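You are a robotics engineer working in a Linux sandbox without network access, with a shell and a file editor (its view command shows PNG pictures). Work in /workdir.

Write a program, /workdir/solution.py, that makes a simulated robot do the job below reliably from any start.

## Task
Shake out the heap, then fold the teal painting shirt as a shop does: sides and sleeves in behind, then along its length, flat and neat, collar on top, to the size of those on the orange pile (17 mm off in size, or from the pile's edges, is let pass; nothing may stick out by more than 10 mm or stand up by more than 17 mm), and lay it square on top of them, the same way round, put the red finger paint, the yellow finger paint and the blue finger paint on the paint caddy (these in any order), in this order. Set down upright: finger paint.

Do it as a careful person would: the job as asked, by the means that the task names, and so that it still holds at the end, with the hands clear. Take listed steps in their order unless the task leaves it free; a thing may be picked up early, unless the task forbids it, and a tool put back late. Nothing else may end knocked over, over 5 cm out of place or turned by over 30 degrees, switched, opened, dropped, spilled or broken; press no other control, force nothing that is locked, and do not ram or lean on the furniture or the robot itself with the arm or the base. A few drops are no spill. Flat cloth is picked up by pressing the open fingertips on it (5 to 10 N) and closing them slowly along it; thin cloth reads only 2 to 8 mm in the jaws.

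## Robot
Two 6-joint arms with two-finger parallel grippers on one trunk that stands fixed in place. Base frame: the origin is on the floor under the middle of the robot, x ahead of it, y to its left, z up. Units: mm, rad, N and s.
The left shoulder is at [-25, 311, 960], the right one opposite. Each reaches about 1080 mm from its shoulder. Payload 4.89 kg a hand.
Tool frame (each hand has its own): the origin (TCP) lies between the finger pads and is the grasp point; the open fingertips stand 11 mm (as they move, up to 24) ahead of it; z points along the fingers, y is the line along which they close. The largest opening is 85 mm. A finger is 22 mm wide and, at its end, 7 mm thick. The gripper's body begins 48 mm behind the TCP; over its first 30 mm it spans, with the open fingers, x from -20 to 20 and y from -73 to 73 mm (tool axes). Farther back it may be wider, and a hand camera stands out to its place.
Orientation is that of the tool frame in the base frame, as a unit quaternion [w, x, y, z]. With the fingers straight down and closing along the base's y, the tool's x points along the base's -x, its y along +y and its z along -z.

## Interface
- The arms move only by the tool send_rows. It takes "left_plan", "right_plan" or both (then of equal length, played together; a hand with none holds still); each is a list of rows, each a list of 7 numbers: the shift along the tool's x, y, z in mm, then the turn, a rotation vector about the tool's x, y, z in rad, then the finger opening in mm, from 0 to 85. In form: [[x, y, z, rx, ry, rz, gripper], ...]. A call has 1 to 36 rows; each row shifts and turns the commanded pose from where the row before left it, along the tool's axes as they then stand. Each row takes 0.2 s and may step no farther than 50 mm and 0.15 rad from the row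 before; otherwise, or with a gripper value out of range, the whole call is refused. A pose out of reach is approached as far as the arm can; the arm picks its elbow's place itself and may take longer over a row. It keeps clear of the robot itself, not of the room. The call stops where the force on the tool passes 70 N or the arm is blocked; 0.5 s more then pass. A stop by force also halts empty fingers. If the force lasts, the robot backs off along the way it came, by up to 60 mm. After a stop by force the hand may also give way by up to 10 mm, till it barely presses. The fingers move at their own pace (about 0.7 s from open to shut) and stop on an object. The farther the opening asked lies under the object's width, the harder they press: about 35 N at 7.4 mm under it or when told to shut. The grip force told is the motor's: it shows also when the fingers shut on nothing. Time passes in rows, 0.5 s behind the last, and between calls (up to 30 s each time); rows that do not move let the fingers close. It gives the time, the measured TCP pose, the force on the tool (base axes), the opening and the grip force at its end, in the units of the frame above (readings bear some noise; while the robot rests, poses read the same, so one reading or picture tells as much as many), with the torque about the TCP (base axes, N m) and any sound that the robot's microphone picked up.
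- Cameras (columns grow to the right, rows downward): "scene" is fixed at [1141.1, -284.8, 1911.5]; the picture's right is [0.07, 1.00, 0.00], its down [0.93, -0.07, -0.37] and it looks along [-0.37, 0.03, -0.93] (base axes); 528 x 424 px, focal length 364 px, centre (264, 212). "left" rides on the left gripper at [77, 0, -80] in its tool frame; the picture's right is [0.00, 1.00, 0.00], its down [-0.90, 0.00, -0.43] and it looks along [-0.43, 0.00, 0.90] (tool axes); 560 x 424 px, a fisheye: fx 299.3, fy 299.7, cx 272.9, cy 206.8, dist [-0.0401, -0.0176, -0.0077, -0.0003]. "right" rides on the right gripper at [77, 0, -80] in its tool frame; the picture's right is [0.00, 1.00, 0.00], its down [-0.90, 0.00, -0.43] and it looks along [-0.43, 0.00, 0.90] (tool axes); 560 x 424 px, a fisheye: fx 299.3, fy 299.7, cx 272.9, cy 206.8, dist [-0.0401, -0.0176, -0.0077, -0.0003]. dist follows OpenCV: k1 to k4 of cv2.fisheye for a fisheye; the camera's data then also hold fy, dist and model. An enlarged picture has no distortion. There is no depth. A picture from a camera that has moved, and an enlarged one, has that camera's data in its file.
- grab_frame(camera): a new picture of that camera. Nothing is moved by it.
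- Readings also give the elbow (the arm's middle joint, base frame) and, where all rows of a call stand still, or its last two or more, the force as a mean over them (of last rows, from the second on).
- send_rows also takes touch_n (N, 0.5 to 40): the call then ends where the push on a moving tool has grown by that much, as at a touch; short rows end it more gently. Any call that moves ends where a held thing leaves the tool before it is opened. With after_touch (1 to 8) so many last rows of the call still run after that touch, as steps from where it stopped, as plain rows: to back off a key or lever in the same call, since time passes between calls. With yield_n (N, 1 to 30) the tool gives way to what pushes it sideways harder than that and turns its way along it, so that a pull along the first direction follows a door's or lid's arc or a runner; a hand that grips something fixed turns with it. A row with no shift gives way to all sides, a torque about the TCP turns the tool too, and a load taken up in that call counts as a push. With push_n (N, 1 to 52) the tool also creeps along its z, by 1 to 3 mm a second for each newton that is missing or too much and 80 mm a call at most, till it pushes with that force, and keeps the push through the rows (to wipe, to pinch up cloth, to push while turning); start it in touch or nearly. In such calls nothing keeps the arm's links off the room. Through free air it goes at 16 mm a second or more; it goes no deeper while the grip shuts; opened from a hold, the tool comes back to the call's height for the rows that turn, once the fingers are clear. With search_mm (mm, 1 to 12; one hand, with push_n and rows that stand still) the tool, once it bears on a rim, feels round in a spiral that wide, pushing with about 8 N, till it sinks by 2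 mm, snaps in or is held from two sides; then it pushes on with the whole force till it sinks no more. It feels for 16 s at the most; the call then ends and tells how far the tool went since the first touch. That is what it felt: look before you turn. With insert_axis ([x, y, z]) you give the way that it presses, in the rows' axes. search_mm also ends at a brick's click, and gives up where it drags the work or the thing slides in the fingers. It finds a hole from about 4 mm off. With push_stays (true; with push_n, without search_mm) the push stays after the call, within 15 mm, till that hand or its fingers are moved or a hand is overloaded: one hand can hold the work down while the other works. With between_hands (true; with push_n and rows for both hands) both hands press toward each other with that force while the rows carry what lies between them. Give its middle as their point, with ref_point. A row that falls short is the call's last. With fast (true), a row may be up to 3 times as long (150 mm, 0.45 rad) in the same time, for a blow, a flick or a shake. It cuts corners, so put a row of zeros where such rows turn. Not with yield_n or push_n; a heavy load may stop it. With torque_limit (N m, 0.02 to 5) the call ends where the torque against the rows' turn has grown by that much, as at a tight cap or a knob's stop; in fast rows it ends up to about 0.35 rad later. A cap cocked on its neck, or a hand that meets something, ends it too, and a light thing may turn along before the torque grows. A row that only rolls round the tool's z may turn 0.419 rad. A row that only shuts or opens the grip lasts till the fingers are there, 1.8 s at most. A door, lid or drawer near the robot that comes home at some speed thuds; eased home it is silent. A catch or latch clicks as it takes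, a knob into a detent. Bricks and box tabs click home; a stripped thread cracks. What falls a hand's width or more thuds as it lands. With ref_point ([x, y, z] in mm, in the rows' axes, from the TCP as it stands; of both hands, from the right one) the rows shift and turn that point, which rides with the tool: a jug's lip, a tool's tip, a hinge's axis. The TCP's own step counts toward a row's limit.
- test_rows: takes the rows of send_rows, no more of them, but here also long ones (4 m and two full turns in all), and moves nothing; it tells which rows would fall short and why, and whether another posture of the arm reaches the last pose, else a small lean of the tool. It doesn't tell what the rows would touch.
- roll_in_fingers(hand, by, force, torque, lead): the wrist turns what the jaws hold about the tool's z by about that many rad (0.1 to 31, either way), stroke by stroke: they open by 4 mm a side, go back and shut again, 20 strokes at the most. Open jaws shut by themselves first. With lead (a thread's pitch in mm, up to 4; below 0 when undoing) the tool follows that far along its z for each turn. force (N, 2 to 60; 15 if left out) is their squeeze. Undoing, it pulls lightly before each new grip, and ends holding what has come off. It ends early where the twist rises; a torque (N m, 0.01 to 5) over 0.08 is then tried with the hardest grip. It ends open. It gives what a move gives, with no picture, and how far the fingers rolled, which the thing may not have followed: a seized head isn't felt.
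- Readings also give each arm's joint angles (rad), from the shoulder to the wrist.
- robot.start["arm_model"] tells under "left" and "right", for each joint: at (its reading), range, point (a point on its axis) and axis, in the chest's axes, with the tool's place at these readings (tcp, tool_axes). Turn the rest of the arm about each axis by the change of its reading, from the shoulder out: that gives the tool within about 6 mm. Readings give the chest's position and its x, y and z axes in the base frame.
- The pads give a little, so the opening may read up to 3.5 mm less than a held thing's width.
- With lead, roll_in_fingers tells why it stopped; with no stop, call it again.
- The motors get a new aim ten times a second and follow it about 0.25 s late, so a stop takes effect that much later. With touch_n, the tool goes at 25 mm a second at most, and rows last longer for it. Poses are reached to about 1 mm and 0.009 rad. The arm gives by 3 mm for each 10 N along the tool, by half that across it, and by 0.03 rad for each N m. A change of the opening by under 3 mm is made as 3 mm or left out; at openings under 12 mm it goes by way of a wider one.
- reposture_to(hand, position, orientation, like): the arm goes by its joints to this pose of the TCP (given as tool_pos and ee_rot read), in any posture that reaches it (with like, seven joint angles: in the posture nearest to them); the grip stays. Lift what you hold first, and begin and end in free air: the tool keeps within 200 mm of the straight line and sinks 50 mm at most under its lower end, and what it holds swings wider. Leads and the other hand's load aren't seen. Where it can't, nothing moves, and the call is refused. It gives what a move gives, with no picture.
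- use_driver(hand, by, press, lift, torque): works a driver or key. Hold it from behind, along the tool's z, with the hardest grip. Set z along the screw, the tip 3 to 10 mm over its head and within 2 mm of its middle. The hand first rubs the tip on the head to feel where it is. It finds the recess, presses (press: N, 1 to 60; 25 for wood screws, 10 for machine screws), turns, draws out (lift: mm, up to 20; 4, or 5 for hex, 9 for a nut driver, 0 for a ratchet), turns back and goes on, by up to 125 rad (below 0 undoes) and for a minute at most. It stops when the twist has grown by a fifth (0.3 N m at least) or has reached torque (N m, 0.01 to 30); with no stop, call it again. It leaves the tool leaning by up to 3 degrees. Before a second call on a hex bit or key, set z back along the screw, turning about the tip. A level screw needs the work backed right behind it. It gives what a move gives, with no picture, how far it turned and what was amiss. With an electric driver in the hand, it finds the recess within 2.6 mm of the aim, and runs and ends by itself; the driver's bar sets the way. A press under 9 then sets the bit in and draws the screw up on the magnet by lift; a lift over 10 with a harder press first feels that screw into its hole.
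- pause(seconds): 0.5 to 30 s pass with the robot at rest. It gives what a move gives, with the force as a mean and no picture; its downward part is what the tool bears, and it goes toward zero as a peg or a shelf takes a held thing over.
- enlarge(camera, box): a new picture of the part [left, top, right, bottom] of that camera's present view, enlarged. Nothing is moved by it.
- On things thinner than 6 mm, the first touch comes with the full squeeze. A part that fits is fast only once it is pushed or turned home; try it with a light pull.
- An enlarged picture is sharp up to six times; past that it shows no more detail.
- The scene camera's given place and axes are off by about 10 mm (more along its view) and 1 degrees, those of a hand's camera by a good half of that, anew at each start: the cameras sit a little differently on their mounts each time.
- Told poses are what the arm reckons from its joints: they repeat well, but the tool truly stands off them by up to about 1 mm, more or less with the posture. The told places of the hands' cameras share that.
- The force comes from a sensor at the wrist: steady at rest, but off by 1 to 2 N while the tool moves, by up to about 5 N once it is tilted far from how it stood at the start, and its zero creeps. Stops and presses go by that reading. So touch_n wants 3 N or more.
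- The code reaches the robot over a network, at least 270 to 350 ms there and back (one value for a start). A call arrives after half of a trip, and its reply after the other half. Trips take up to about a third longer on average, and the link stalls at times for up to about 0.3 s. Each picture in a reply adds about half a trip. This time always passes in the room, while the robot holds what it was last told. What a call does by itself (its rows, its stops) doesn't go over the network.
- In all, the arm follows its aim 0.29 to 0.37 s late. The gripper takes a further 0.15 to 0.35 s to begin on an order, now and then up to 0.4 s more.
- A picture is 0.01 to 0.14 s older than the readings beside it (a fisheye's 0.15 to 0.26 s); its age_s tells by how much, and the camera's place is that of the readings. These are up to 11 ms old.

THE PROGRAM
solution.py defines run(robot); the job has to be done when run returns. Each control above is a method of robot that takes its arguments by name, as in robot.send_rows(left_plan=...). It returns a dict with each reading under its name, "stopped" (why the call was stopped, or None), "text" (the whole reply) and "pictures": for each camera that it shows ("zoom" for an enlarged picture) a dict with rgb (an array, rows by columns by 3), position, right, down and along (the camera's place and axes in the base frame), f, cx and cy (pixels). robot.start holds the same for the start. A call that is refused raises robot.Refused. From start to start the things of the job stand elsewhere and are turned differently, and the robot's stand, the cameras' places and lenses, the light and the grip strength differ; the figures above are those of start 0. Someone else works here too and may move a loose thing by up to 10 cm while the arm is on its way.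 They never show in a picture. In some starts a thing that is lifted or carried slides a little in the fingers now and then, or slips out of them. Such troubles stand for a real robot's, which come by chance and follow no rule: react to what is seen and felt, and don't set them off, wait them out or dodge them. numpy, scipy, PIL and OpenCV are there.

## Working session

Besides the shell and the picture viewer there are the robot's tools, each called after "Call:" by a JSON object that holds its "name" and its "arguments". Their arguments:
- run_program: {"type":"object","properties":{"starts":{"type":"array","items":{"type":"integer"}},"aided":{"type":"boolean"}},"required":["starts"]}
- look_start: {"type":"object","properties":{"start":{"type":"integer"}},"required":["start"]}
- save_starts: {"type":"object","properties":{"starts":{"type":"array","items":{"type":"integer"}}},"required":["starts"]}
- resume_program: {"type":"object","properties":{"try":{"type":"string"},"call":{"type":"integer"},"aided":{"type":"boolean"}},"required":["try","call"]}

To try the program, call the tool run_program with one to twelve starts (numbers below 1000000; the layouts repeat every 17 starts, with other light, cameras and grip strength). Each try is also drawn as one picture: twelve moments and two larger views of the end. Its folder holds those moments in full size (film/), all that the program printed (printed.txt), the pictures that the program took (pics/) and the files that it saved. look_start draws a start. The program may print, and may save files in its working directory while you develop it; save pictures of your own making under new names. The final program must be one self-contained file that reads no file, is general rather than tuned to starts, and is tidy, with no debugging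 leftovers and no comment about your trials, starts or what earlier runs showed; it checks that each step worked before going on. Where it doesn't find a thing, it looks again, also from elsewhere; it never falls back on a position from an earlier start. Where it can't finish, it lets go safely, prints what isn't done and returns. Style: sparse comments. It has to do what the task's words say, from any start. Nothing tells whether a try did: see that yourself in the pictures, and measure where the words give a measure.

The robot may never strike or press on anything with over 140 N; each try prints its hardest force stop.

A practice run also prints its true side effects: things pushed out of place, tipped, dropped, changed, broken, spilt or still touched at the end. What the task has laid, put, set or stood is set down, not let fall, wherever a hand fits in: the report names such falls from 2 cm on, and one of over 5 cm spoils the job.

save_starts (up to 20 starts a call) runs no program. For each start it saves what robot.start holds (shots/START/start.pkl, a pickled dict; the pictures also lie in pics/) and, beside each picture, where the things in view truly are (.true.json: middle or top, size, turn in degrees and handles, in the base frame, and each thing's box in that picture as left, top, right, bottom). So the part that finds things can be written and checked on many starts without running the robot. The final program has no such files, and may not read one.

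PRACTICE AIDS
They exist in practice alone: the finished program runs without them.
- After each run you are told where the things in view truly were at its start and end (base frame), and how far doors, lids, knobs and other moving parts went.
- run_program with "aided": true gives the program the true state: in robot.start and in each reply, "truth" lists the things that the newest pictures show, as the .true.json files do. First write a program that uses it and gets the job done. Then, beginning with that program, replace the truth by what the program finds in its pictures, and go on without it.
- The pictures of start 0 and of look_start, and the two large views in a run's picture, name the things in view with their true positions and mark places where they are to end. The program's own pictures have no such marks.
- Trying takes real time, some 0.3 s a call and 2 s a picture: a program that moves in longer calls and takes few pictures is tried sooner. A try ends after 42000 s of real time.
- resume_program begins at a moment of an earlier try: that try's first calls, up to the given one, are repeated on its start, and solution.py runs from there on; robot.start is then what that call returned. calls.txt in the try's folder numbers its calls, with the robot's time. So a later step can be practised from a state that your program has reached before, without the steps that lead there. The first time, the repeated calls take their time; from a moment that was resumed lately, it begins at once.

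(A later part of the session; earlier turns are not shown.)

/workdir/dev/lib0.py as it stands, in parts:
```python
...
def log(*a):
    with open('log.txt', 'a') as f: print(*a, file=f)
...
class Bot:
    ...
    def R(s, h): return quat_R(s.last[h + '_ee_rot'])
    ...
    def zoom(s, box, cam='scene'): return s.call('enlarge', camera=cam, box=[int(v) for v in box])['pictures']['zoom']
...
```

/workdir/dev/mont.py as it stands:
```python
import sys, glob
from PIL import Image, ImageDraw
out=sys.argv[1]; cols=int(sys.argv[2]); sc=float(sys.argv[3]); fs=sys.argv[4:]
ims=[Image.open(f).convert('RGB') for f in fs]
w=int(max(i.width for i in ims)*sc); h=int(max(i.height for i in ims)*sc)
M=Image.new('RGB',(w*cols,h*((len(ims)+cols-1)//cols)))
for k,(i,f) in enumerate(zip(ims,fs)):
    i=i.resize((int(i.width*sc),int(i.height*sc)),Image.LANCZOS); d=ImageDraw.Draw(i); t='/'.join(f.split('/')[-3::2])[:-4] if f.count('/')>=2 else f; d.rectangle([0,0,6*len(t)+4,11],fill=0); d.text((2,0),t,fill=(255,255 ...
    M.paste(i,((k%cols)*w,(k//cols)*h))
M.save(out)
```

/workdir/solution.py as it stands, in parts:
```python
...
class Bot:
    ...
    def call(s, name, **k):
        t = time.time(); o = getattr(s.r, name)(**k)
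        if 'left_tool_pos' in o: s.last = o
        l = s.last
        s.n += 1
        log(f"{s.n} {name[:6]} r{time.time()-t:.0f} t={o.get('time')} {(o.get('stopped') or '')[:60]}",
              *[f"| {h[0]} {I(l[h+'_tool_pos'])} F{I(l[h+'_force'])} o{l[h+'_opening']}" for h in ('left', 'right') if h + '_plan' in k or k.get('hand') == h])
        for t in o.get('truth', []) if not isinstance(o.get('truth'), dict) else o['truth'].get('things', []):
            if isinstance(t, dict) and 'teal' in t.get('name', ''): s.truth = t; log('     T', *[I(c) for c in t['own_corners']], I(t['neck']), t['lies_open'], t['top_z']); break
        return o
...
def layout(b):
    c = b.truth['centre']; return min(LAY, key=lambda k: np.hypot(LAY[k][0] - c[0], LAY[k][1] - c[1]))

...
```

View /workdir/pics/a.png

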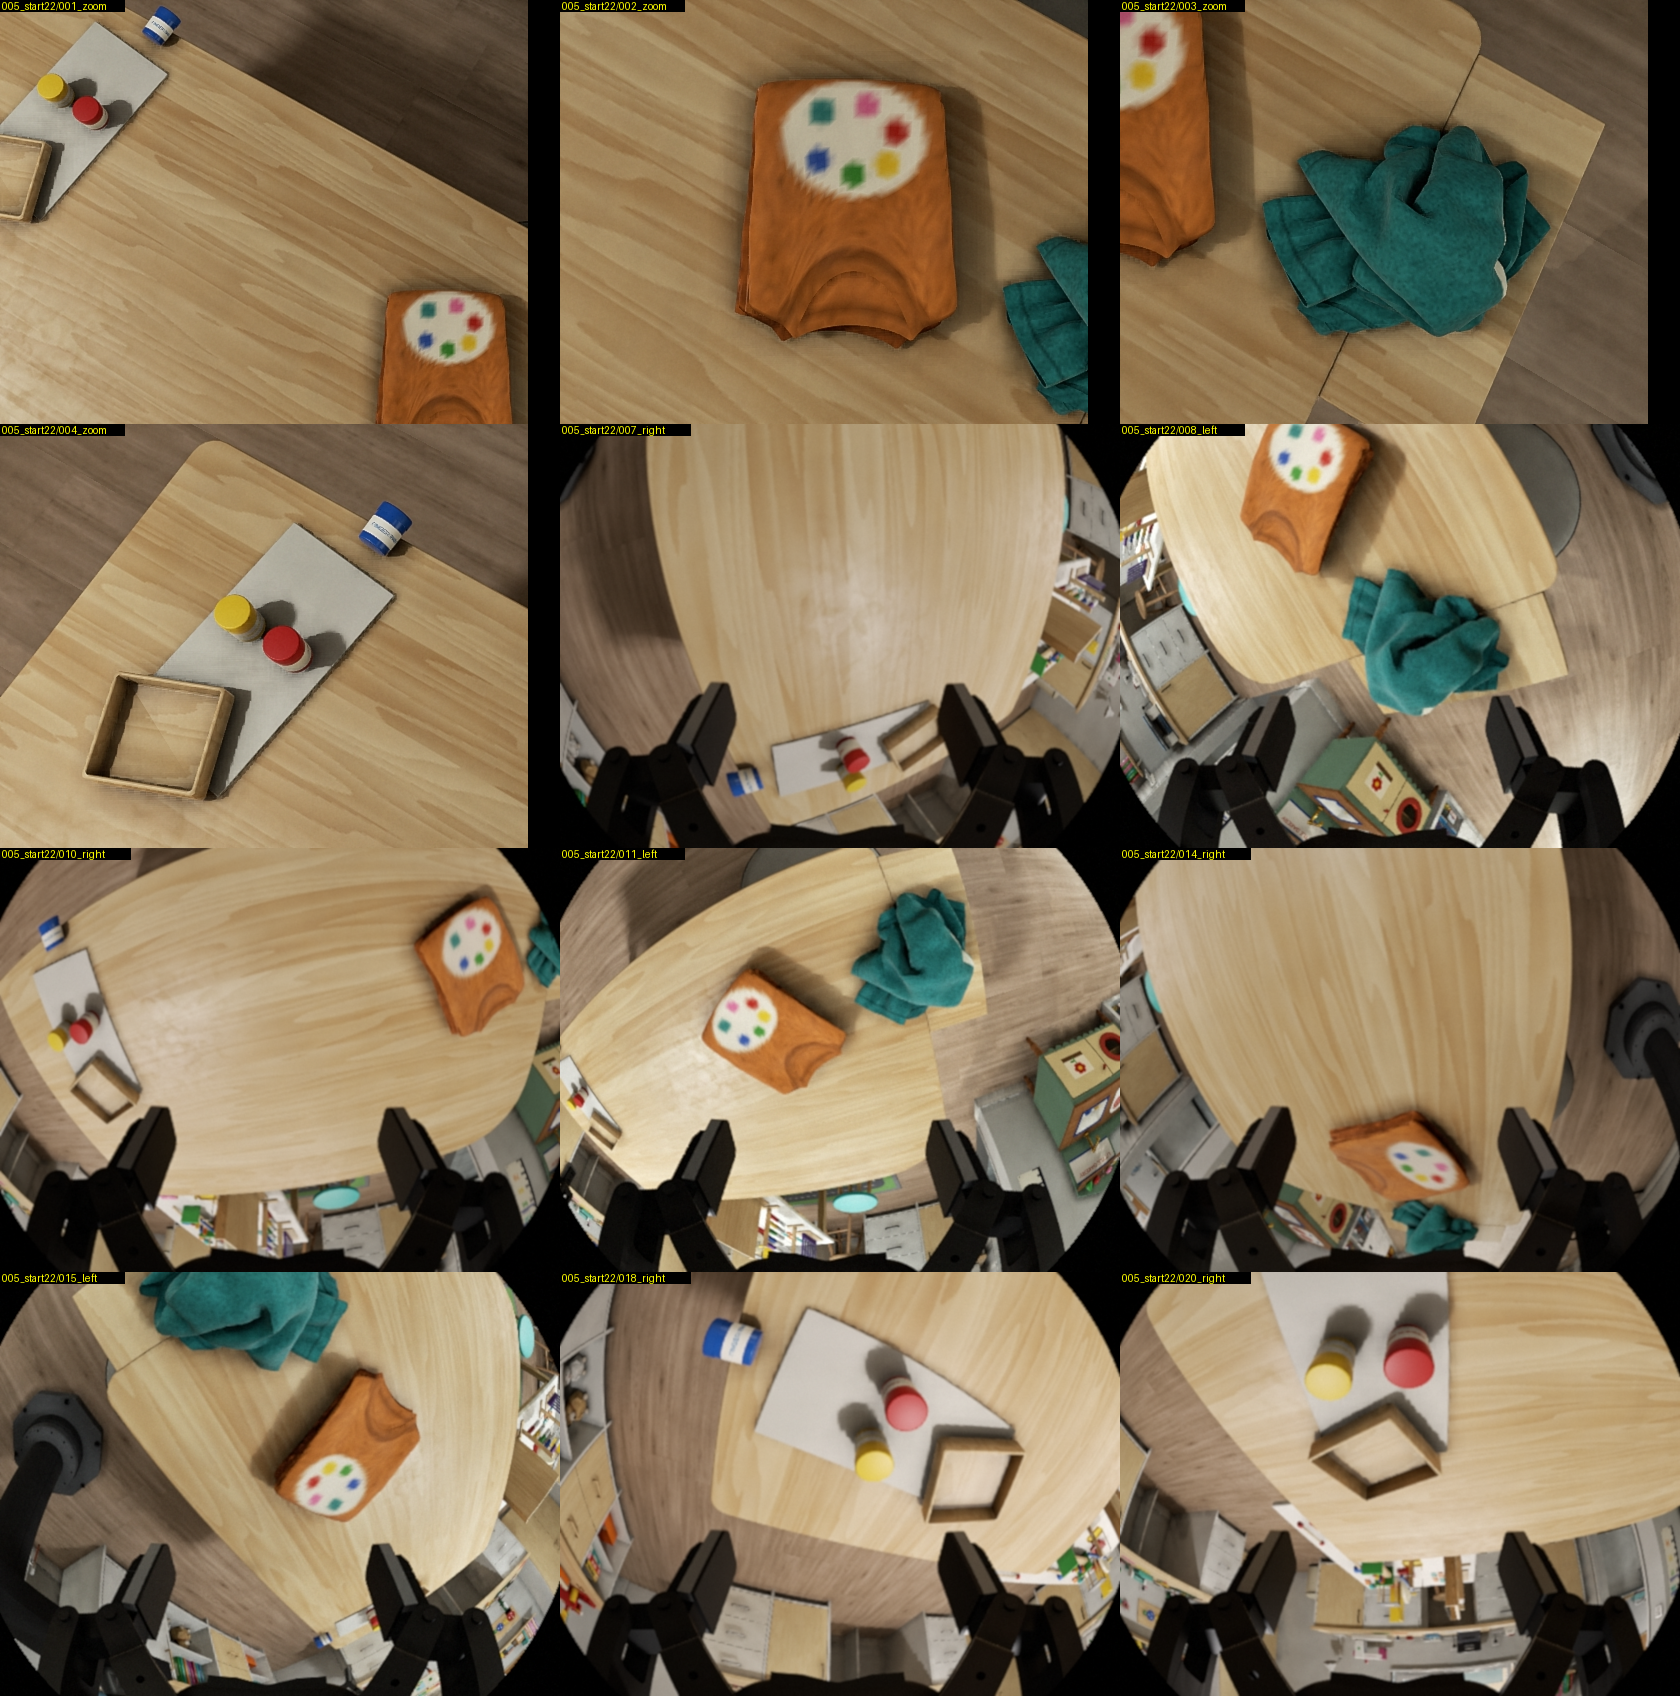

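```bash
cd /workdir; grep -h -m2 -o 'stopped in row.*' runs/003_start2/printed.txt | cut -c1-260; mkdir -p src; cat > src/a_geom.py <<'EOF'
import cv2
import numpy as np
from scipy import ndimage
from scipy.optimize import least_squares
from scipy.spatial.transform import Rotation

rad = np.radians
UP = np.array([0.0, 0.0, 1.0])
DOWN = np.diag([-1.0, 1.0, -1.0])
HANDS = ("left", "right")
SIDE = {"left": 1, "right": -1}


class Trouble(Exception):
    """A step did not work and cannot be made good."""


# ---------------------------------------------------------------- geometry

def unit(v):
    v = np.asarray(v, float)
    return v / (np.linalg.norm(v) + 1e-12)


def turn(vector):
    return Rotation.from_rotvec(vector).as_matrix()


def turn_of(R):
    return Rotation.from_matrix(R).as_rotvec()


def rz(angle):
    return turn([0, 0, angle])


def heading(angle):
    return np.array([np.cos(angle), np.sin(angle), 0.0])


def azimuth(v):
    return np.arctan2(v[1], v[0])


def wrap(angle):
    return (angle + np.pi) % (2 * np.pi) - np.pi


def at(p, z):
    return np.array([p[0], p[1], z], float)


def ease(u):
    return u * u * (3 - 2 * u)


def blend(R0, R1, u):
    return R0 @ turn(u * turn_of(R0.T @ R1))


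def aim(az, tilt=0.0, roll=0.0):
    """Fingers leaning from straight down toward az; with no roll they close across az."""
    return rz(az) @ turn([0, -tilt, 0]) @ DOWN @ rz(roll)


def frame(along, closing):
    z = unit(along)
    y = unit(closing - z * np.dot(closing, z))
    return np.column_stack([np.cross(y, z), y, z])


def outward(hand, p):
    """Azimuth of the arm's plane when its wrist is over p."""
    w = np.asarray(p[:2], float) - [60, 420 * SIDE[hand]]
    return azimuth(w) + SIDE[hand] * np.arcsin(min(1.0, 134 / np.linalg.norm(w)))


def joints(hand, p, R):
    """Joint angles for a tool pose, and the reach in mm that is then left."""
    M = np.diag([1.0, SIDE[hand], 1.0])
    z, x = M @ R[:, 2], M @ R[:, 0]
    w = M @ np.asarray(p, float) - 242 * z - [60, 420, 960]
    q1 = -azimuth(w) - np.arcsin(min(1.0, 134 / np.hypot(w[0], w[1])))
    d, n = heading(-q1), heading(-q1 - np.pi / 2)
    q5 = np.arccos(np.clip(z @ n, -0.9999, 0.9999))
    u = z - np.cos(q5) * n
    phi = np.arctan2(-u @ d, -u[2])
    axis = np.cos(phi) * d - np.sin(phi) * UP
    w = w - 100 * axis
    length = np.hypot(w @ d, w[2])
    q3 = np.arccos(np.clip((length ** 2 - 425 ** 2 - 392 ** 2) / (2 * 425 * 392), -1, 1))
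    q2 = np.arctan2(w @ d, w[2]) - np.arctan2(392 * np.sin(q3), 425 + 392 * np.cos(q3))
    q4 = (q2 + q3 - phi + 1.3) % (2 * np.pi) - 1.3
    q6 = np.arctan2(x @ np.cross(z, axis), -x @ axis)
    return np.array([q1, q2, 0.0, q3, q4, q5, q6]), 817 - length


def spare(hand, p, R):
    """How comfortably a pose is reached, in mm; below zero it is not."""
    q, left = joints(hand, p, R)
    return min(left, 300 * (2.95 - abs(q[6])), 300 * (np.sin(q[5]) - 0.25), 300 * (2.6 - q[3]))


EOF
cat > src/b_cam.py <<'EOF'
# ---------------------------------------------------------------- pictures

class Picture:
    """A picture whose camera pose is read through the mount corrections found so far."""

    def __init__(self, data, camera, mounts):
        self.data, self.camera, self.mounts = data, camera, mounts
        self.rgb = np.ascontiguousarray(data["rgb"])
        self.fisheye = data.get("model") == "fisheye"
        self.focal = np.array([data["f"], data.get("fy", data["f"])])
        self.centre = np.array([data["cx"], data["cy"]]) - 0.5
        axes = np.column_stack([data["right"], data["down"], data["along"]])
        self.axes = Rotation.from_matrix(axes).as_matrix()

    def pose(self):
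        fix = self.mounts[self.camera]
        return np.asarray(self.data["position"]) + self.axes @ fix[:3], self.axes @ turn(fix[3:])

    def _bend(self, t):
        return t * (1 + sum(k * t ** (2 * i + 2) for i, k in enumerate(self.data["dist"])))

    def pixels(self, points):
        origin, axes = self.pose()
        c = (np.asarray(points, float) - origin) @ axes
        if self.fisheye:
            r = np.hypot(c[..., 0], c[..., 1]) + 1e-9
            t = np.arctan2(r, c[..., 2])
            scale = np.where(t < 1.15, self._bend(t), 9.0) / r
        else:
            scale = 1 / np.maximum(c[..., 2], 1e-3)
        return self.centre + self.focal * c[..., :2] * scale[..., None]

    def rays(self, pixels):
        v = (np.asarray(pixels, float) - self.centre) / self.focal
        if self.fisheye:
            r = np.linalg.norm(v, axis=-1) + 1e-9
            grid = np.linspace(0, 1.3, 400)
            v = v * (np.tan(np.interp(r, self._bend(grid), grid)) / r)[..., None]
        d = np.concatenate([v, np.ones_like(v[..., :1])], -1) @ self.pose()[1].T
        return d / np.linalg.norm(d, axis=-1, keepdims=True)

    def on_plane(self, pixels, z):
        origin, d = self.pose()[0], self.rays(pixels)
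        return origin + d * ((z - origin[2]) / d[..., 2])[..., None]

    def sample(self, points, image=None):
        uv = self.pixels(points).astype(np.float32)
        return cv2.remap(self.rgb if image is None else image, uv[..., 0], uv[..., 1], cv2.INTER_LINEAR)


class Map:
    """A level grid: rows run along the base's x, columns along its y."""

    def __init__(self, centre, half, z, step=1.0):
        half = np.broadcast_to(half, 2)
        self.origin, self.z, self.step = np.asarray(centre[:2], float) - half, z, step
        self.shape = tuple(int(2 * h / step) for h in half)
        self.points = self.place(np.moveaxis(np.indices(self.shape), 0, -1))

    def place(self, cells):
        xy = self.origin + np.asarray(cells, float) * self.step
        return np.concatenate([xy, np.full_like(xy[..., :1], self.z)], -1)

    def cell(self, points):
        return (np.asarray(points, float)[..., :2] - self.origin) / self.step

    def read(self, image, points):
        cells = np.moveaxis(self.cell(points), -1, 0)
        return ndimage.map_coordinates(image.astype(np.float32), cells, order=1, mode="nearest")


def hsv(rgb):
    h, s, v = np.moveaxis(cv2.cvtColor(rgb.astype(np.float32) / 255, cv2.COLOR_RGB2HSV), -1, 0)
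    return h, s, v


def is_wood(rgb):
    h, s, v = hsv(rgb)
    return (h > 15) & (h < 58) & (s > 0.08) & (s < 0.66) & (v > 0.25)


def disc(radius):
    return cv2.getStructuringElement(cv2.MORPH_ELLIPSE, (2 * int(radius) + 1,) * 2)


def opened(mask, radius):
    return cv2.morphologyEx(mask.astype(np.uint8), cv2.MORPH_OPEN, disc(radius)) > 0


def closed(mask, radius):
    return cv2.morphologyEx(mask.astype(np.uint8), cv2.MORPH_CLOSE, disc(radius)) > 0


def blobs(mask, least=1):
    """The connected parts of a mask, the largest first."""
    labels, count = ndimage.label(mask)
    sizes = np.bincount(labels.ravel(), minlength=count + 1)[1:]
    return [labels == i + 1 for i in np.argsort(-sizes) if sizes[i] >= least]


# ---------------------------------------------------------------- calibration on the table's grain

def grain(picture, grid):
    rgb = picture.sample(grid.points)
    origin = picture.pose()[0]
    steep = np.linalg.norm(grid.points - origin, axis=-1) < 1.75 * (origin[2] - grid.z)
    good = cv2.erode((is_wood(rgb) & steep).astype(np.uint8), disc(3))
    tone = np.log(rgb[..., 1:].astype(np.float32).sum(-1) + 20)

    def smooth(sigma):
        weight = good.astype(np.float32)
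        return cv2.GaussianBlur(tone * weight, (0, 0), sigma) / (cv2.GaussianBlur(weight, (0, 0), sigma) + 1e-4)

    fine = (smooth(0.8) - smooth(3.0)) * good
    # The grain runs mostly one way; weighting the changes along it pins down both directions.
    return fine + 2.5 * cv2.Sobel(cv2.GaussianBlur(fine, (0, 0), 1.0), -1, 1, 0, ksize=1) * good, good


def match_grain(a, b, grid, reach, half=20):
    """Places in a, where they show in b, and how sharply that is known."""
    (ta, ga), (tb, gb) = a, b
    found, pad = [], half + reach
    both = cv2.blur((ga & gb).astype(np.float32), (2 * half, 2 * half))
    for i in range(pad, grid.shape[0] - pad, half + 4):
        for j in range(pad, grid.shape[1] - pad, half + 4):
            if both[i, j] < 0.85:
                continue
            score = cv2.matchTemplate(tb[i - pad:i + pad, j - pad:j + pad],
                                      ta[i - half:i + half, j - half:j + half], cv2.TM_CCOEFF_NORMED)
            r, c = np.unravel_index(np.argmax(score), score.shape)
            if score[r, c] < 0.6 or not (0 < r < 2 * reach and 0 < c < 2 * reach):
                continue
            s = score[r - 1:r + 2, c - 1:c + 2].astype(float)
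            cross = (s[0, 2] + s[2, 0] - s[0, 0] - s[2, 2]) / 4
            curve = np.array([[2 * s[1, 1] - s[0, 1] - s[2, 1], cross], [cross, 2 * s[1, 1] - s[1, 0] - s[1, 2]]])
            if np.linalg.eigvalsh(curve)[0] < 0.01:
                continue
            shift = np.linalg.solve(curve, [(s[2, 1] - s[0, 1]) / 2, (s[1, 2] - s[1, 0]) / 2])
            found.append((grid.place([i, j]), grid.place([i + r - reach, j + c - reach] + shift),
                          np.linalg.cholesky(curve / 0.15).T))
    return found


def calibrate(pictures, mounts, grid):
    """Corrects the mounts so that all pictures agree on the table top; gives the matches per camera."""
    names = list(mounts)
    prior = np.concatenate([[9, 9, 14, .014, .014, .014] if n == "scene" else [4, 4, 5, .008, .008, .008]
                            for n in names])
    for reach, loose in ((22, 3.0), (8, 1.0), (3, 0.6)):
        grains = [grain(p, grid) for p in pictures]
        pairs = []
        for i, a in enumerate(pictures):
            for j, b in enumerate(pictures[:i]):
                if a.camera == b.camera == "scene":
                    continue
                found = match_grain(grains[i], grains[j], grid, reach)
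                if len(found) >= 3:
                    pa, pb, weight = map(np.array, zip(*found))
                    pairs.append((a, a.pixels(pa), b, b.pixels(pb), weight))

        def residuals(x):
            mounts.update(zip(names, (x * prior).reshape(-1, 6)))
            gaps = [np.einsum("nij,nj->ni", w, (a.on_plane(ua, grid.z) - b.on_plane(ub, grid.z))[:, :2]).ravel()
                    for a, ua, b, ub, w in pairs]
            return np.concatenate(gaps + [0.4 * loose * x])

        start = np.concatenate([mounts[n] for n in names]) / prior
        fit = least_squares(residuals, start, loss="cauchy" if reach < 20 else "soft_l1", f_scale=loose, max_nfev=30)
        residuals(fit.x)
    return {n: sum(len(ua) for a, ua, b, _, _ in pairs if n in (a.camera, b.camera)) for n in names}


EOF
cat > dev/tcal.py <<'EOF'
import pickle,time,sys
exec(open('src/a_geom.py').read()); exec(open('src/b_cam.py').read())
np.set_printoptions(precision=1,suppress=True)
TR={17:[(767,-667),(787,-749)],20:[(779,-731),(807,-811)],22:[(776,-796),(773,-866)],24:[(820,-420),(828,-525)],28:[(752,-688),(780,-766)],30:[(808,-417),(836,-497)],31:[(757,-604),(756,-699)]}
def load(s,cal=True):
    raw=pickle.load(open(f'runs/005_start{s}/pics.pkl','rb'))
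    m={n:np.zeros(6) for n in('scene','left','right')}
    P=[Picture(d,'right' if n in('right','rpots') else 'left' if n=='left' else 'scene',m) for n,d in raw]
    if cal:
        g=Map([880,TR[s][0][1]+430],[340,700],740,2.0); t=time.time()
        n=calibrate(P[1:],m,g); print(s,n,round(time.time()-t,1),*[f'{k}:{v[:3]}{np.degrees(v[3:])}' for k,v in m.items()])
    return P,m
if __name__=='__main__':
  for s in TR:
    P,m=load(s)
    out=[]
    for p in (P[4],P[-2],P[-1]):
        g=Map(TR[s][1],60,798,.5); h,sa,v=hsv(p.sample(g.points))
        b=blobs(opened((h>42)&(h<62)&(sa>.55),4))
        if not b: continue
        d=ndimage.distance_transform_edt(b[0]); 
        c=np.argwhere(d>d.max()-1.5).mean(0); out.append(np.r_[g.place(c)[:2]-TR[s][1],d.max()])
    print('    yellow lid err',*out)
    if s==22:
        g=Map([880,TR[s][0][1]+430],[340,700],740,2.0)
        ims=[np.clip(grain(p,g)[0]*1500+128,0,255).astype(np.uint8) for p in (P[1],P[5],P[7],P[8])]
        cv2.imwrite('pics/a.png',np.vstack([np.hstack(ims[:2]),np.hstack(ims[2:])]))
EOF
python3 dev/tcal.py
```

```text
stopped in row 6 (left hand): the force on the tool changed by as much as was asked; the commanded pose now lies on the row's line, as far along as the tool got pics=[] | l [779.3, 357.1, 766.9] F[-0.2, -0.6, 2.5] o50.4 | r [399.9, -449.9, 1100.1] F[1.8, -0.2,
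17 {'scene': 303, 'left': 206, 'right': 403} 4.3 scene:[-3.7 -5.9  7.3][-0.2  0.9  0.3] left:[-0.7  2.   2.6][-0.2  0.  -0.6] right:[ 3.5  1.7 -9.3][-0.2  0.4 -0.1]
    yellow lid err [-1.   0.2 39.8] [-16.6  -4.9   8.6] [-4.2 13.5 12. ]
20 {'scene': 334, 'left': 228, 'right': 467} 4.5 scene:[ 9.1 10.5  3.1][-0.2 -0.2  0.7] left:[-2.1 -1.  -7.6][-0.1  0.4  0.2] right:[ 1.2  1.9 -4.4][ 0.3 -0.5  0.2]
    yellow lid err [ 0.5  1.  39.8] [-12.1  21.3  11.4] [-19.2  12.5   9.4]
22 {'scene': 361, 'left': 196, 'right': 584} 5.4 scene:[ 3.6 -6.1  0.3][ 0.5 -0.8  0.3] left:[ 1.2 -6.  -6.7][-0.2 -0.2  0. ] right:[-0.4  2.4  1.7][ 0.2 -0.7 -0.2]
    yellow lid err [ 2.3  1.  39.8] [-8.2 -8.9 13.4]
24 {'scene': 364, 'left': 203, 'right': 489} 4.3 scene:[ 16.4  -4.4 -14.8][-0.3  0.6  1.4] left:[-6.5  5.4 -8. ][-0.7  0.3  0.4] right:[ 1.8 -1.1 -4.1][0.3 0.2 0.7]
    yellow lid err [-6.7  1.1 29.2] [-19.3  13.7   9.9] [-2.6  6.2 23.1]
28 {'scene': 358, 'left': 231, 'right': 492} 4.2 scene:[-9.3 -3.6 14.6][ 0.1  0.8 -0.1] left:[5.9 3.9 2.9][-0.4 -0.1 -0.6] right:[0.6 1.5 6.3][ 0.4  0.2 -0.2]
    yellow lid err [-1.1  0.5 39.8] [-19.4  -1.6   5.4] [ 0.3 14.9  9.1]
30 {'scene': 440, 'left': 294, 'right': 637} 4.5 scene:[ 2.8 -0.7  1.3][ 0.4 -0.6 -0.2] left:[ -3.2  -3.3 -12.3][-0.3  0.2  0.6] right:[-3.7 -1.8 -2.6][0.1 0.3 0.1]
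    yellow lid err [-3.1  5.3 32. ] [-18.4  10.5   4.5] [ 0.2  5.3 32.1]
31 {'scene': 351, 'left': 211, 'right': 517} 4.0 scene:[ -6.5 -12.7   9.3][-0.3 -1.1  0.1] left:[-2.6 -1.3  6.2][0.1 0.4 0.3] right:[ 0.3  1.  13.1][-0.2  0.4 -0.2]
    yellow lid err [ 1.4  1.9 40.5] [-9.5 -5.  17. ] [-7.  14.9 11.3]
```

View /workdir/pics/a.png

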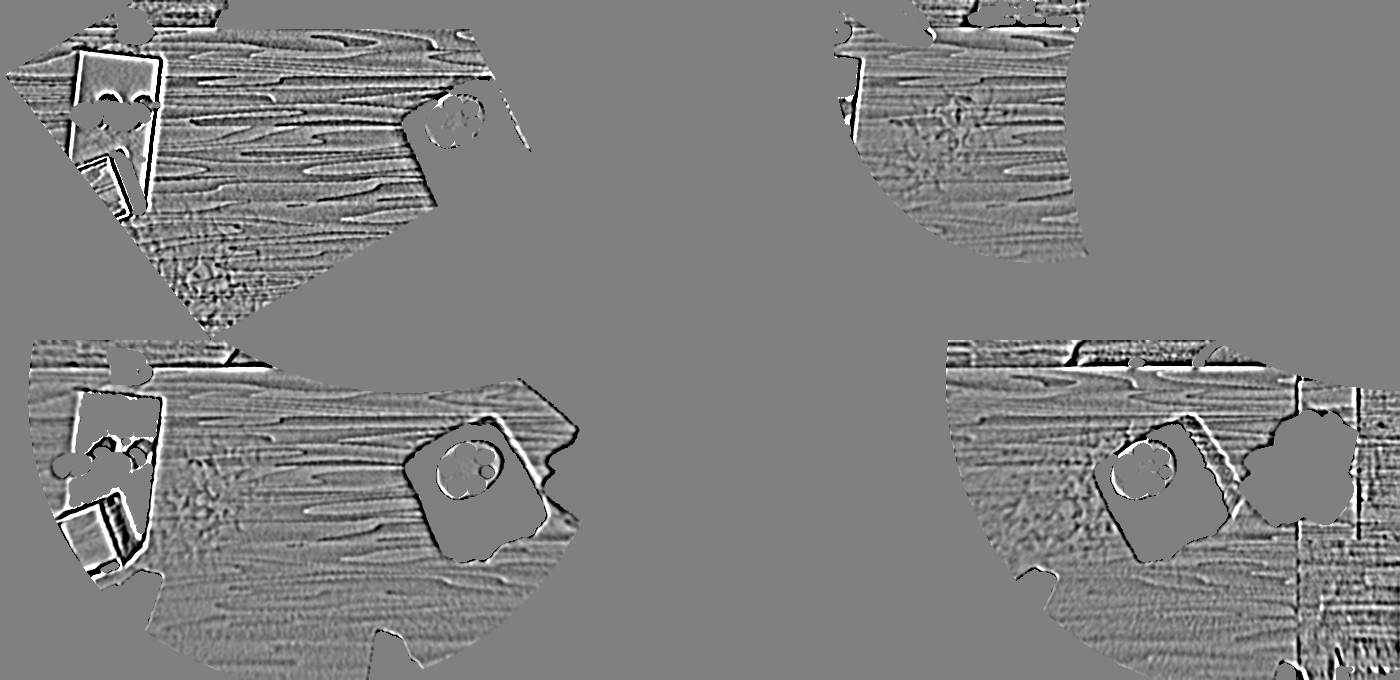

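```bash
cd /workdir; cat > dev/tpile.py <<'EOF'
exec(open('dev/tcal.py').read().split("if __name__")[0])
import json
PT={17:(891,-37,-90),20:(901,-95,-97),22:(837,-130,-61),24:(901,204,-76),28:(837,-50,-105),30:(883,233,-85),31:(886,71,-104)}
ims=[];ALL={}
for s,(x,y,a) in PT.items():
    P,m=load(s); ALL[s]=m
    u=heading(rad(a+90)); v=np.cross(UP,u)
    I,J=np.meshgrid(np.arange(-140,140.),np.arange(-125,125.),indexing='ij')
    pts=np.array([x,y,781.])+I[...,None]*u+J[...,None]*v
    col=[]
    for p in (P[2],P[8]):
        im=p.sample(pts).copy(); cv2.rectangle(im,(125-95,140-115),(125+94,140+114),(255,255,255),1); col.append(im)
    ims.append(np.vstack(col))
pickle.dump(ALL,open('dev/mounts005.pkl','wb'))
top=np.hstack(ims[:6])
row=[]
for s,c in((0,(828,-362)),(9,(831,-365)),(4,(825,-135))):
    import glob
    f=sorted(glob.glob(f'runs/004_start{s}/pics/*zoom.json'))[-1]; d=json.load(open(f)); d['rgb']=cv2.imread(f[:-4]+'png')[...,::-1]
    p=Picture(d,'scene',{'scene':np.zeros(6)}); g=Map((c[0]-30,c[1]),250,745); im=p.sample(g.points).copy()
    im[::50,::5]=255; im[::5,::50]=255; row.append(im)
cv2.imwrite('pics/a.png',np.vstack([top,np.hstack(row)])[...,::-1])
EOF
python3 dev/tpile.py >/dev/null
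```

```text
(no output)
```

View /workdir/pics/a.png

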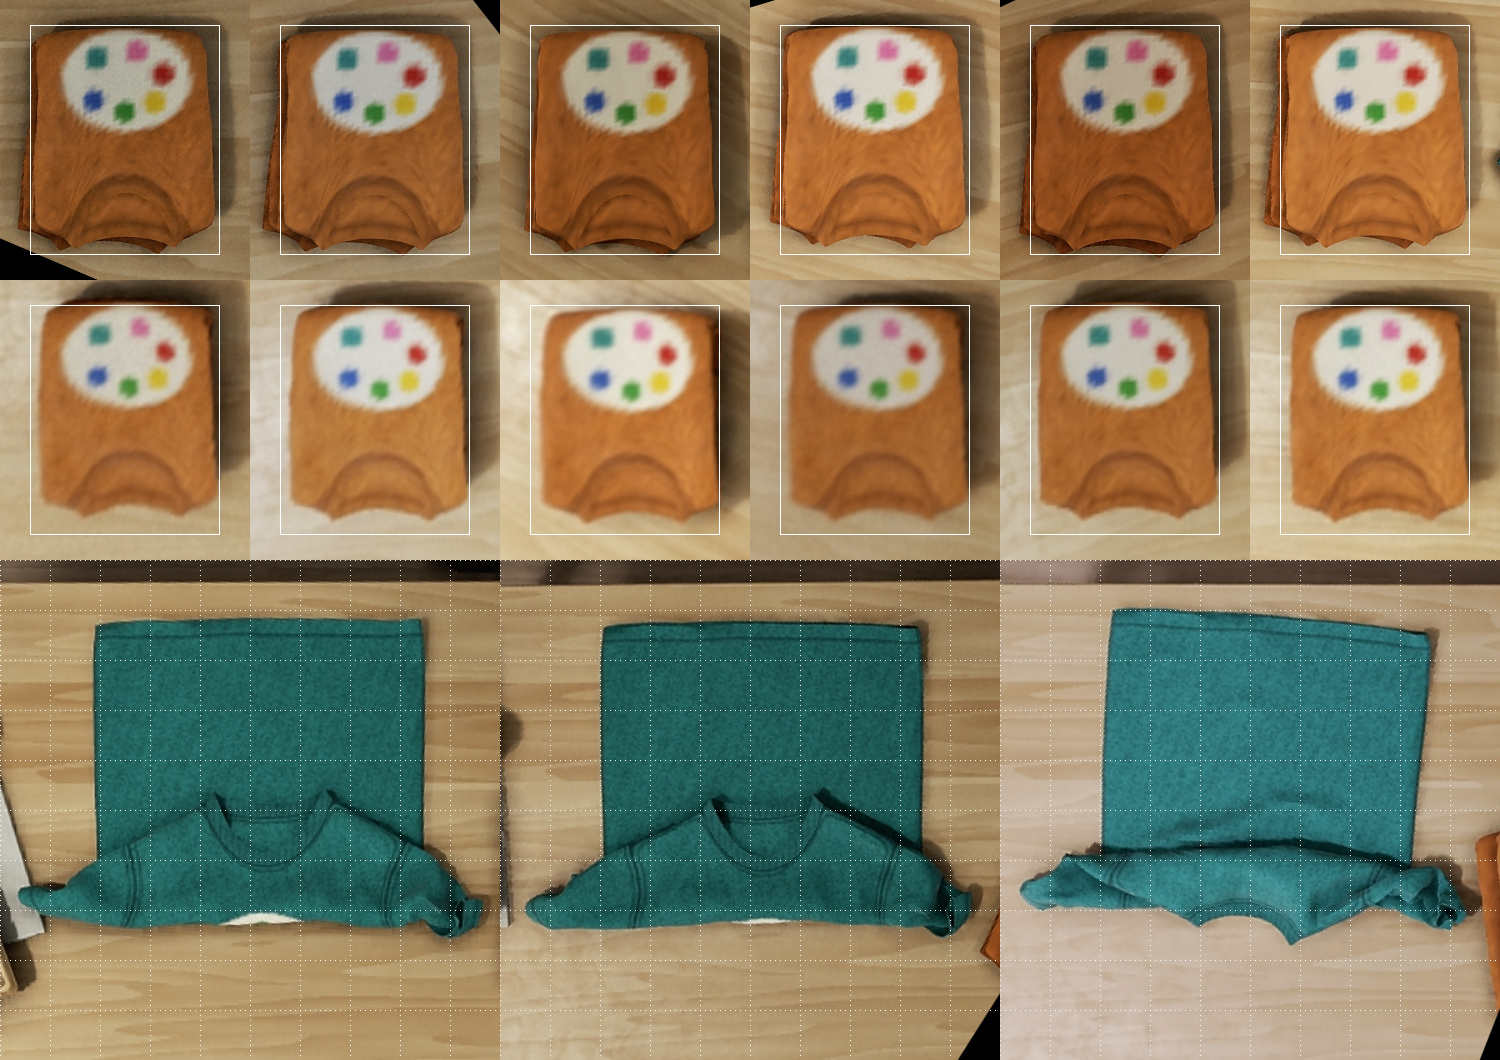

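```bash
cd /workdir
cat > src/c_rig.py <<'EOF'
# ---------------------------------------------------------------- motion

class Path:
    """The rows of one hand, as poses in the base frame."""

    def __init__(self, hand, p, R, grip):
        self.hand, self.p, self.R, self.grip, self.rows = hand, p, R, grip, []

    def add(self, p, R, grip=None):
        self.p, self.R = np.asarray(p, float), R
        self.grip = self.grip if grip is None else float(grip)
        self.rows.append((self.p, self.R, self.grip))
        return self

    def to(self, p=None, R=None, grip=None, step=45.0, rows=1, smooth=False):
        p0, R0 = self.p, self.R
        p, R = p0 if p is None else np.asarray(p, float), R0 if R is None else R
        need = max(np.linalg.norm(p - p0) / step, np.linalg.norm(turn_of(R0.T @ R)) / 0.14)
        rows = max(rows, int(np.ceil(need * (1.5 if smooth else 1.0))))
        for u in np.arange(1, rows + 1) / rows:
            u = ease(u) if smooth else u
            self.add(p0 + (p - p0) * u, blend(R0, R, u), grip)
        return self

    def by(self, shift, **options):
        return self.to(self.p + shift, **options)

    def wait(self, rows):
        for _ in range(rows):
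            self.add(self.p, self.R)
        return self

    def jaws(self, grip, rows=3, shift=(0, 0, 0.2)):
        """Works the fingers evenly; the small shift keeps the rows at their usual pace."""
        p0, g0 = self.p, self.grip
        for u in np.arange(1, rows + 1) / rows:
            self.add(p0 + u * np.asarray(shift), self.R, g0 + (grip - g0) * u)
        return self


class Rig:
    """The robot, with the poses that it was last told and the cameras' corrections."""

    def __init__(self, robot):
        self.robot, self.reading = robot, robot.start
        self.mounts = {name: np.zeros(6) for name in ("scene",) + HANDS}
        self.told = {hand: self.measured(hand) for hand in HANDS}
        self.grip = {hand: min(85.0, self.opening(hand)) for hand in HANDS}

    def measured(self, hand):
        w, x, y, z = self.reading[hand + "_ee_rot"]
        return np.array(self.reading[hand + "_tool_pos"], float), Rotation.from_quat([x, y, z, w]).as_matrix()

    def opening(self, hand):
        return self.reading[hand + "_opening"]

    def force(self, hand):
        return np.array(self.reading[hand + "_force"], float)

    def call(self, name, **arguments):
        reply = getattr(self.robot, name)(**arguments)
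        if "left_tool_pos" in reply:
            self.reading = reply
        return reply

    def path(self, hand):
        return Path(hand, *self.told[hand], self.grip[hand])

    def play(self, *paths, **options):
        """Runs the paths together; tells whether they ran to their end."""
        count = max(len(path.rows) for path in paths)
        for path in paths:
            path.wait(count - len(path.rows))
        for first in range(0, count, 36):
            plans = {}
            for path in paths:
                p, R = self.told[path.hand]
                plans[path.hand + "_plan"] = plan = []
                for q, S, grip in path.rows[first:first + 36]:
                    plan.append([float(v) for v in (*(R.T @ (q - p)), *turn_of(R.T @ S), grip)])
                    p, R = q, S
            stopped = self.call("send_rows", **plans, **options)["stopped"]
            whole = not stopped
            for path in paths:
                p, R, self.grip[path.hand] = path.rows[first:first + 36][-1]
                now = self.measured(path.hand)
                arrived = np.linalg.norm(now[0] - p) < 12 and np.linalg.norm(turn_of(now[1].T @ R)) < 0.06
                self.told[path.hand] = (p, R) if arrived and not stopped and "push_n" not in options else now
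                whole = whole and (arrived or "push_n" in options)
            if not whole:
                return False
        return True

    def swing_to(self, hand, p, R):
        """A move by the joints, for large turns in free air."""
        x, y, z, w = Rotation.from_matrix(R).as_quat()
        self.call("reposture_to", hand=hand, position=[float(v) for v in p], orientation=[w, x, y, z],
                  like=[float(q) for q in joints(hand, p, R)[0]])
        self.told[hand] = self.measured(hand)

    def picture(self, camera):
        return Picture(self.call("grab_frame", camera=camera)["pictures"][camera], camera, self.mounts)

    def close_up(self, overview, points):
        """An enlarged scene picture that takes in the points."""
        uv = overview.pixels(points)
        size = overview.rgb.shape[1::-1]
        low, high = np.clip(uv.min(0), 0, size), np.clip(uv.max(0), 0, size)
        reply = self.call("enlarge", camera="scene", box=[int(v) for v in (*low, *high)])
        return Picture(reply["pictures"]["zoom"], "scene", self.mounts)


EOF
cat > dev/dbg.py <<'EOF'
import time, pickle
def log(*a):
    with open('log.txt', 'a') as f: print(*a, file=f)
def I(v): return [int(round(x)) for x in v]
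def shirt_of(reply):
    for t in reply.get('truth', []):
        if 'teal' in t['name']: return t
_call = Rig.call
def _logged(s, name, **k):
    t = time.time(); o = _call(s, name, **k); l = s.reading; s.n = getattr(s, 'n', 0) + 1
    T = shirt_of(o); extra = ''
    if T:
        if T['own_corners'] != getattr(s, 'truth', {}).get('own_corners'): extra = ' T' + ''.join(str(I(c)) for c in T['own_corners'] + [T['neck']]).replace(' ', '') + f" {T['lies_open']} {T['top_z']:.0f}"
        s.truth = T
    log(f"{s.n} {name[:4]} r{time.time()-t:.0f} t={o.get('time')} {(o.get('stopped') or '')[:70]}" + ''.join(
        f"|{h[0]}{I(l[h+'_tool_pos'])}F{I(l[h+'_force'])}o{l[h+'_opening']}".replace(' ', '') for h in HANDS if h + '_plan' in k or k.get('hand') == h) + extra)
    return o
Rig.call = _logged
def save(name, rgb): cv2.imwrite(name + '.png', np.ascontiguousarray(rgb[..., ::-1]))
def tip_pose(P, R, z, opening=30):
    """TCP such that the lowest finger edge is at P, height z."""
    low = R @ [0, 0, 23.8] + R[:, 0] * (-10.7 * np.clip(R[2, 0] * 8, -1, 1))
    return at(P, z) - low
def snap(rig, ov, name, c, half=280):
    g = Map(c, half, 745, 1.0); z = rig.close_up(ov, g.points[::g.shape[0] - 1, ::g.shape[1] - 1].reshape(-1, 3) * [1, 1, 1])
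    im = z.sample(g.points).copy(); im[::50, ::5] = 255; im[::5, ::50] = 255; save(name, im); return z
EOF
cat > dev/mk.sh <<'EOF'
#!/bin/bash
cd /workdir; cat src/[a-y]_*.py dev/dbg.py "$@" > solution.py; python3 -c "compile(open('solution.py').read(),'s','exec')"
EOF
cat > dev/e5.py <<'EOF'

def run(robot):
    rig = Rig(robot); ov = rig.picture('scene'); N = np.array(rig.truth['neck']); log(N)
    C = [800, -360]
    R = aim(rad(-5), rad(25))
    P = N + [14, 0, 0]
    p = rig.path('right').to(tip_pose(P, R, 800), R, 30).to(tip_pose(P, R, 754), step=25)
    rig.play(p); rig.picture('right')
    rig.play(rig.path('right').to(tip_pose(P, R, 745), rows=3).wait(2))
    rig.play(rig.path('right').jaws(0, 5).wait(1))
    rig.play(rig.path('right').by([15, 0, 30], rows=3)); rig.picture('right'); snap(rig, ov, 's1', C)
    R2 = aim(rad(-5), rad(45))
    rig.play(rig.path('right').to(tip_pose([930, -355], R, 830), step=25).to(tip_pose([1040, -355], R2, 755), R2, step=25))
    snap(rig, ov, 's2', C)
    rig.play(rig.path('right').to(tip_pose([1075, -355], R2, 755), step=15).jaws(25, 2).wait(2).by([-30, 0, 60]).to([600, -550, 1000]))
    snap(rig, ov, 's3', [850, -360])
EOF
dev/mk.sh dev/e5.py
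```

```text
(no output)
```

Call:
{"name": "resume_program", "arguments": {"try": "004_start0", "call": 24, "aided": true}}

```text
start 0: the program ran to its end; ended at 97 s after 12 calls; force stops 0; side effects: none; picture: runs/006_start0/film.png
truly, at the start (base frame, mm): teal painting shirt middle [737.0, 237.0, 772.0], its own corners (two of the hem, then the upper outer ends) [[652.0, 223.0, 742.0], [729.0, 241.0, 741.0], [783.0, 137.0, 741.0], [681.0, 311.0, 741.0]], the middle of its top edge [826.0, 207.0, 742.0], 21% lying open; finger paint middle [767.0, -667.0, 772.0], turned -73.0 degrees; paint caddy middle [957.0, -681.0, 761.0], turned 20.0 degrees; finger paint middle [787.0, -749.0, 772.0], turned -73.0 degrees; finger paint middle [666.0, -760.0, 769.0], turned -111.0 degrees
truly, at the end (base frame, mm): teal painting shirt middle [828.0, -362.0, 746.0], its own corners (two of the hem, then the upper outer ends) [[635.0, -525.0, 742.0], [633.0, -205.0, 751.0], [914.0, -163.0, 749.0], [899.0, -582.0, 745.0]], the middle of its top edge [811.0, -360.0, 746.0], 70% lying open; finger paint middle [767.0, -667.0, 772.0], turned -73.0 degrees; paint caddy middle [957.0, -681.0, 761.0], turned 20.0 degrees; finger paint middle [787.0, -749.0, 772.0], turned -73.0 degrees; finger paint middle [666.0, -760.0, 769.0], turned -111.0 degrees; paint board middle [817.0, -695.0, 743.0], turned -73.0 degrees; folded painting shirt middle [890.0, -13.0, 771.0], turned -84.0 degrees; folded painting shirt middle [908.0, -30.0, 750.0], turned -88.0 degrees
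```

```bash
cd /workdir; d=$(ls -d runs/006*); ls $d $d/pics; cat $d/log.txt; python3 dev/mont.py pics/a.png 3 1 $d/s?.png $(ls $d/pics/*right.png | tail -2)
```

```text
runs/006_start0:
calls.txt
film
film.png
log.txt
pics
printed.txt
s1.png
s2.png
s3.png
solution.py

runs/006_start0/pics:
032_zoom.json
032_zoom.png
033_scene.json
033_scene.png
035_right.json
035_right.png
041_right.json
041_right.png
042_zoom.json
042_zoom.png
045_zoom.json
045_zoom.png
048_zoom.json
048_zoom.png
1 grab r1 t=None  T[635,-525,742][633,-205,751][917,-163,749][899,-582,745][812,-353,746] 0.7 774
[ 812. -353.  746.]
2 send r3 t=60.3 |r[826,-352,781]F[-1,0,1]o30.4
3 grab r1 t=None 
4 send r10 t=62.7 |r[826,-353,772]F[-1,1,1]o30.4
5 send r155 t=84.6 |r[826,-353,772]F[-1,1,1]o0.0 T[635,-525,742][633,-205,751][914,-163,749][899,-582,745][811,-360,746] 0.7 774
6 send r6 t=86.1 |r[841,-353,802]F[-1,0,0]o0.0
7 grab r1 t=None 
8 enla r1 t=None 
9 send r3 t=90.2 |r[1030,-354,780]F[-2,1,1]o0.0
10 enla r1 t=None 
11 send r4 t=96.5 |r[599,-549,1000]F[-1,1,1]o24.7
12 enla r1 t=None 
```

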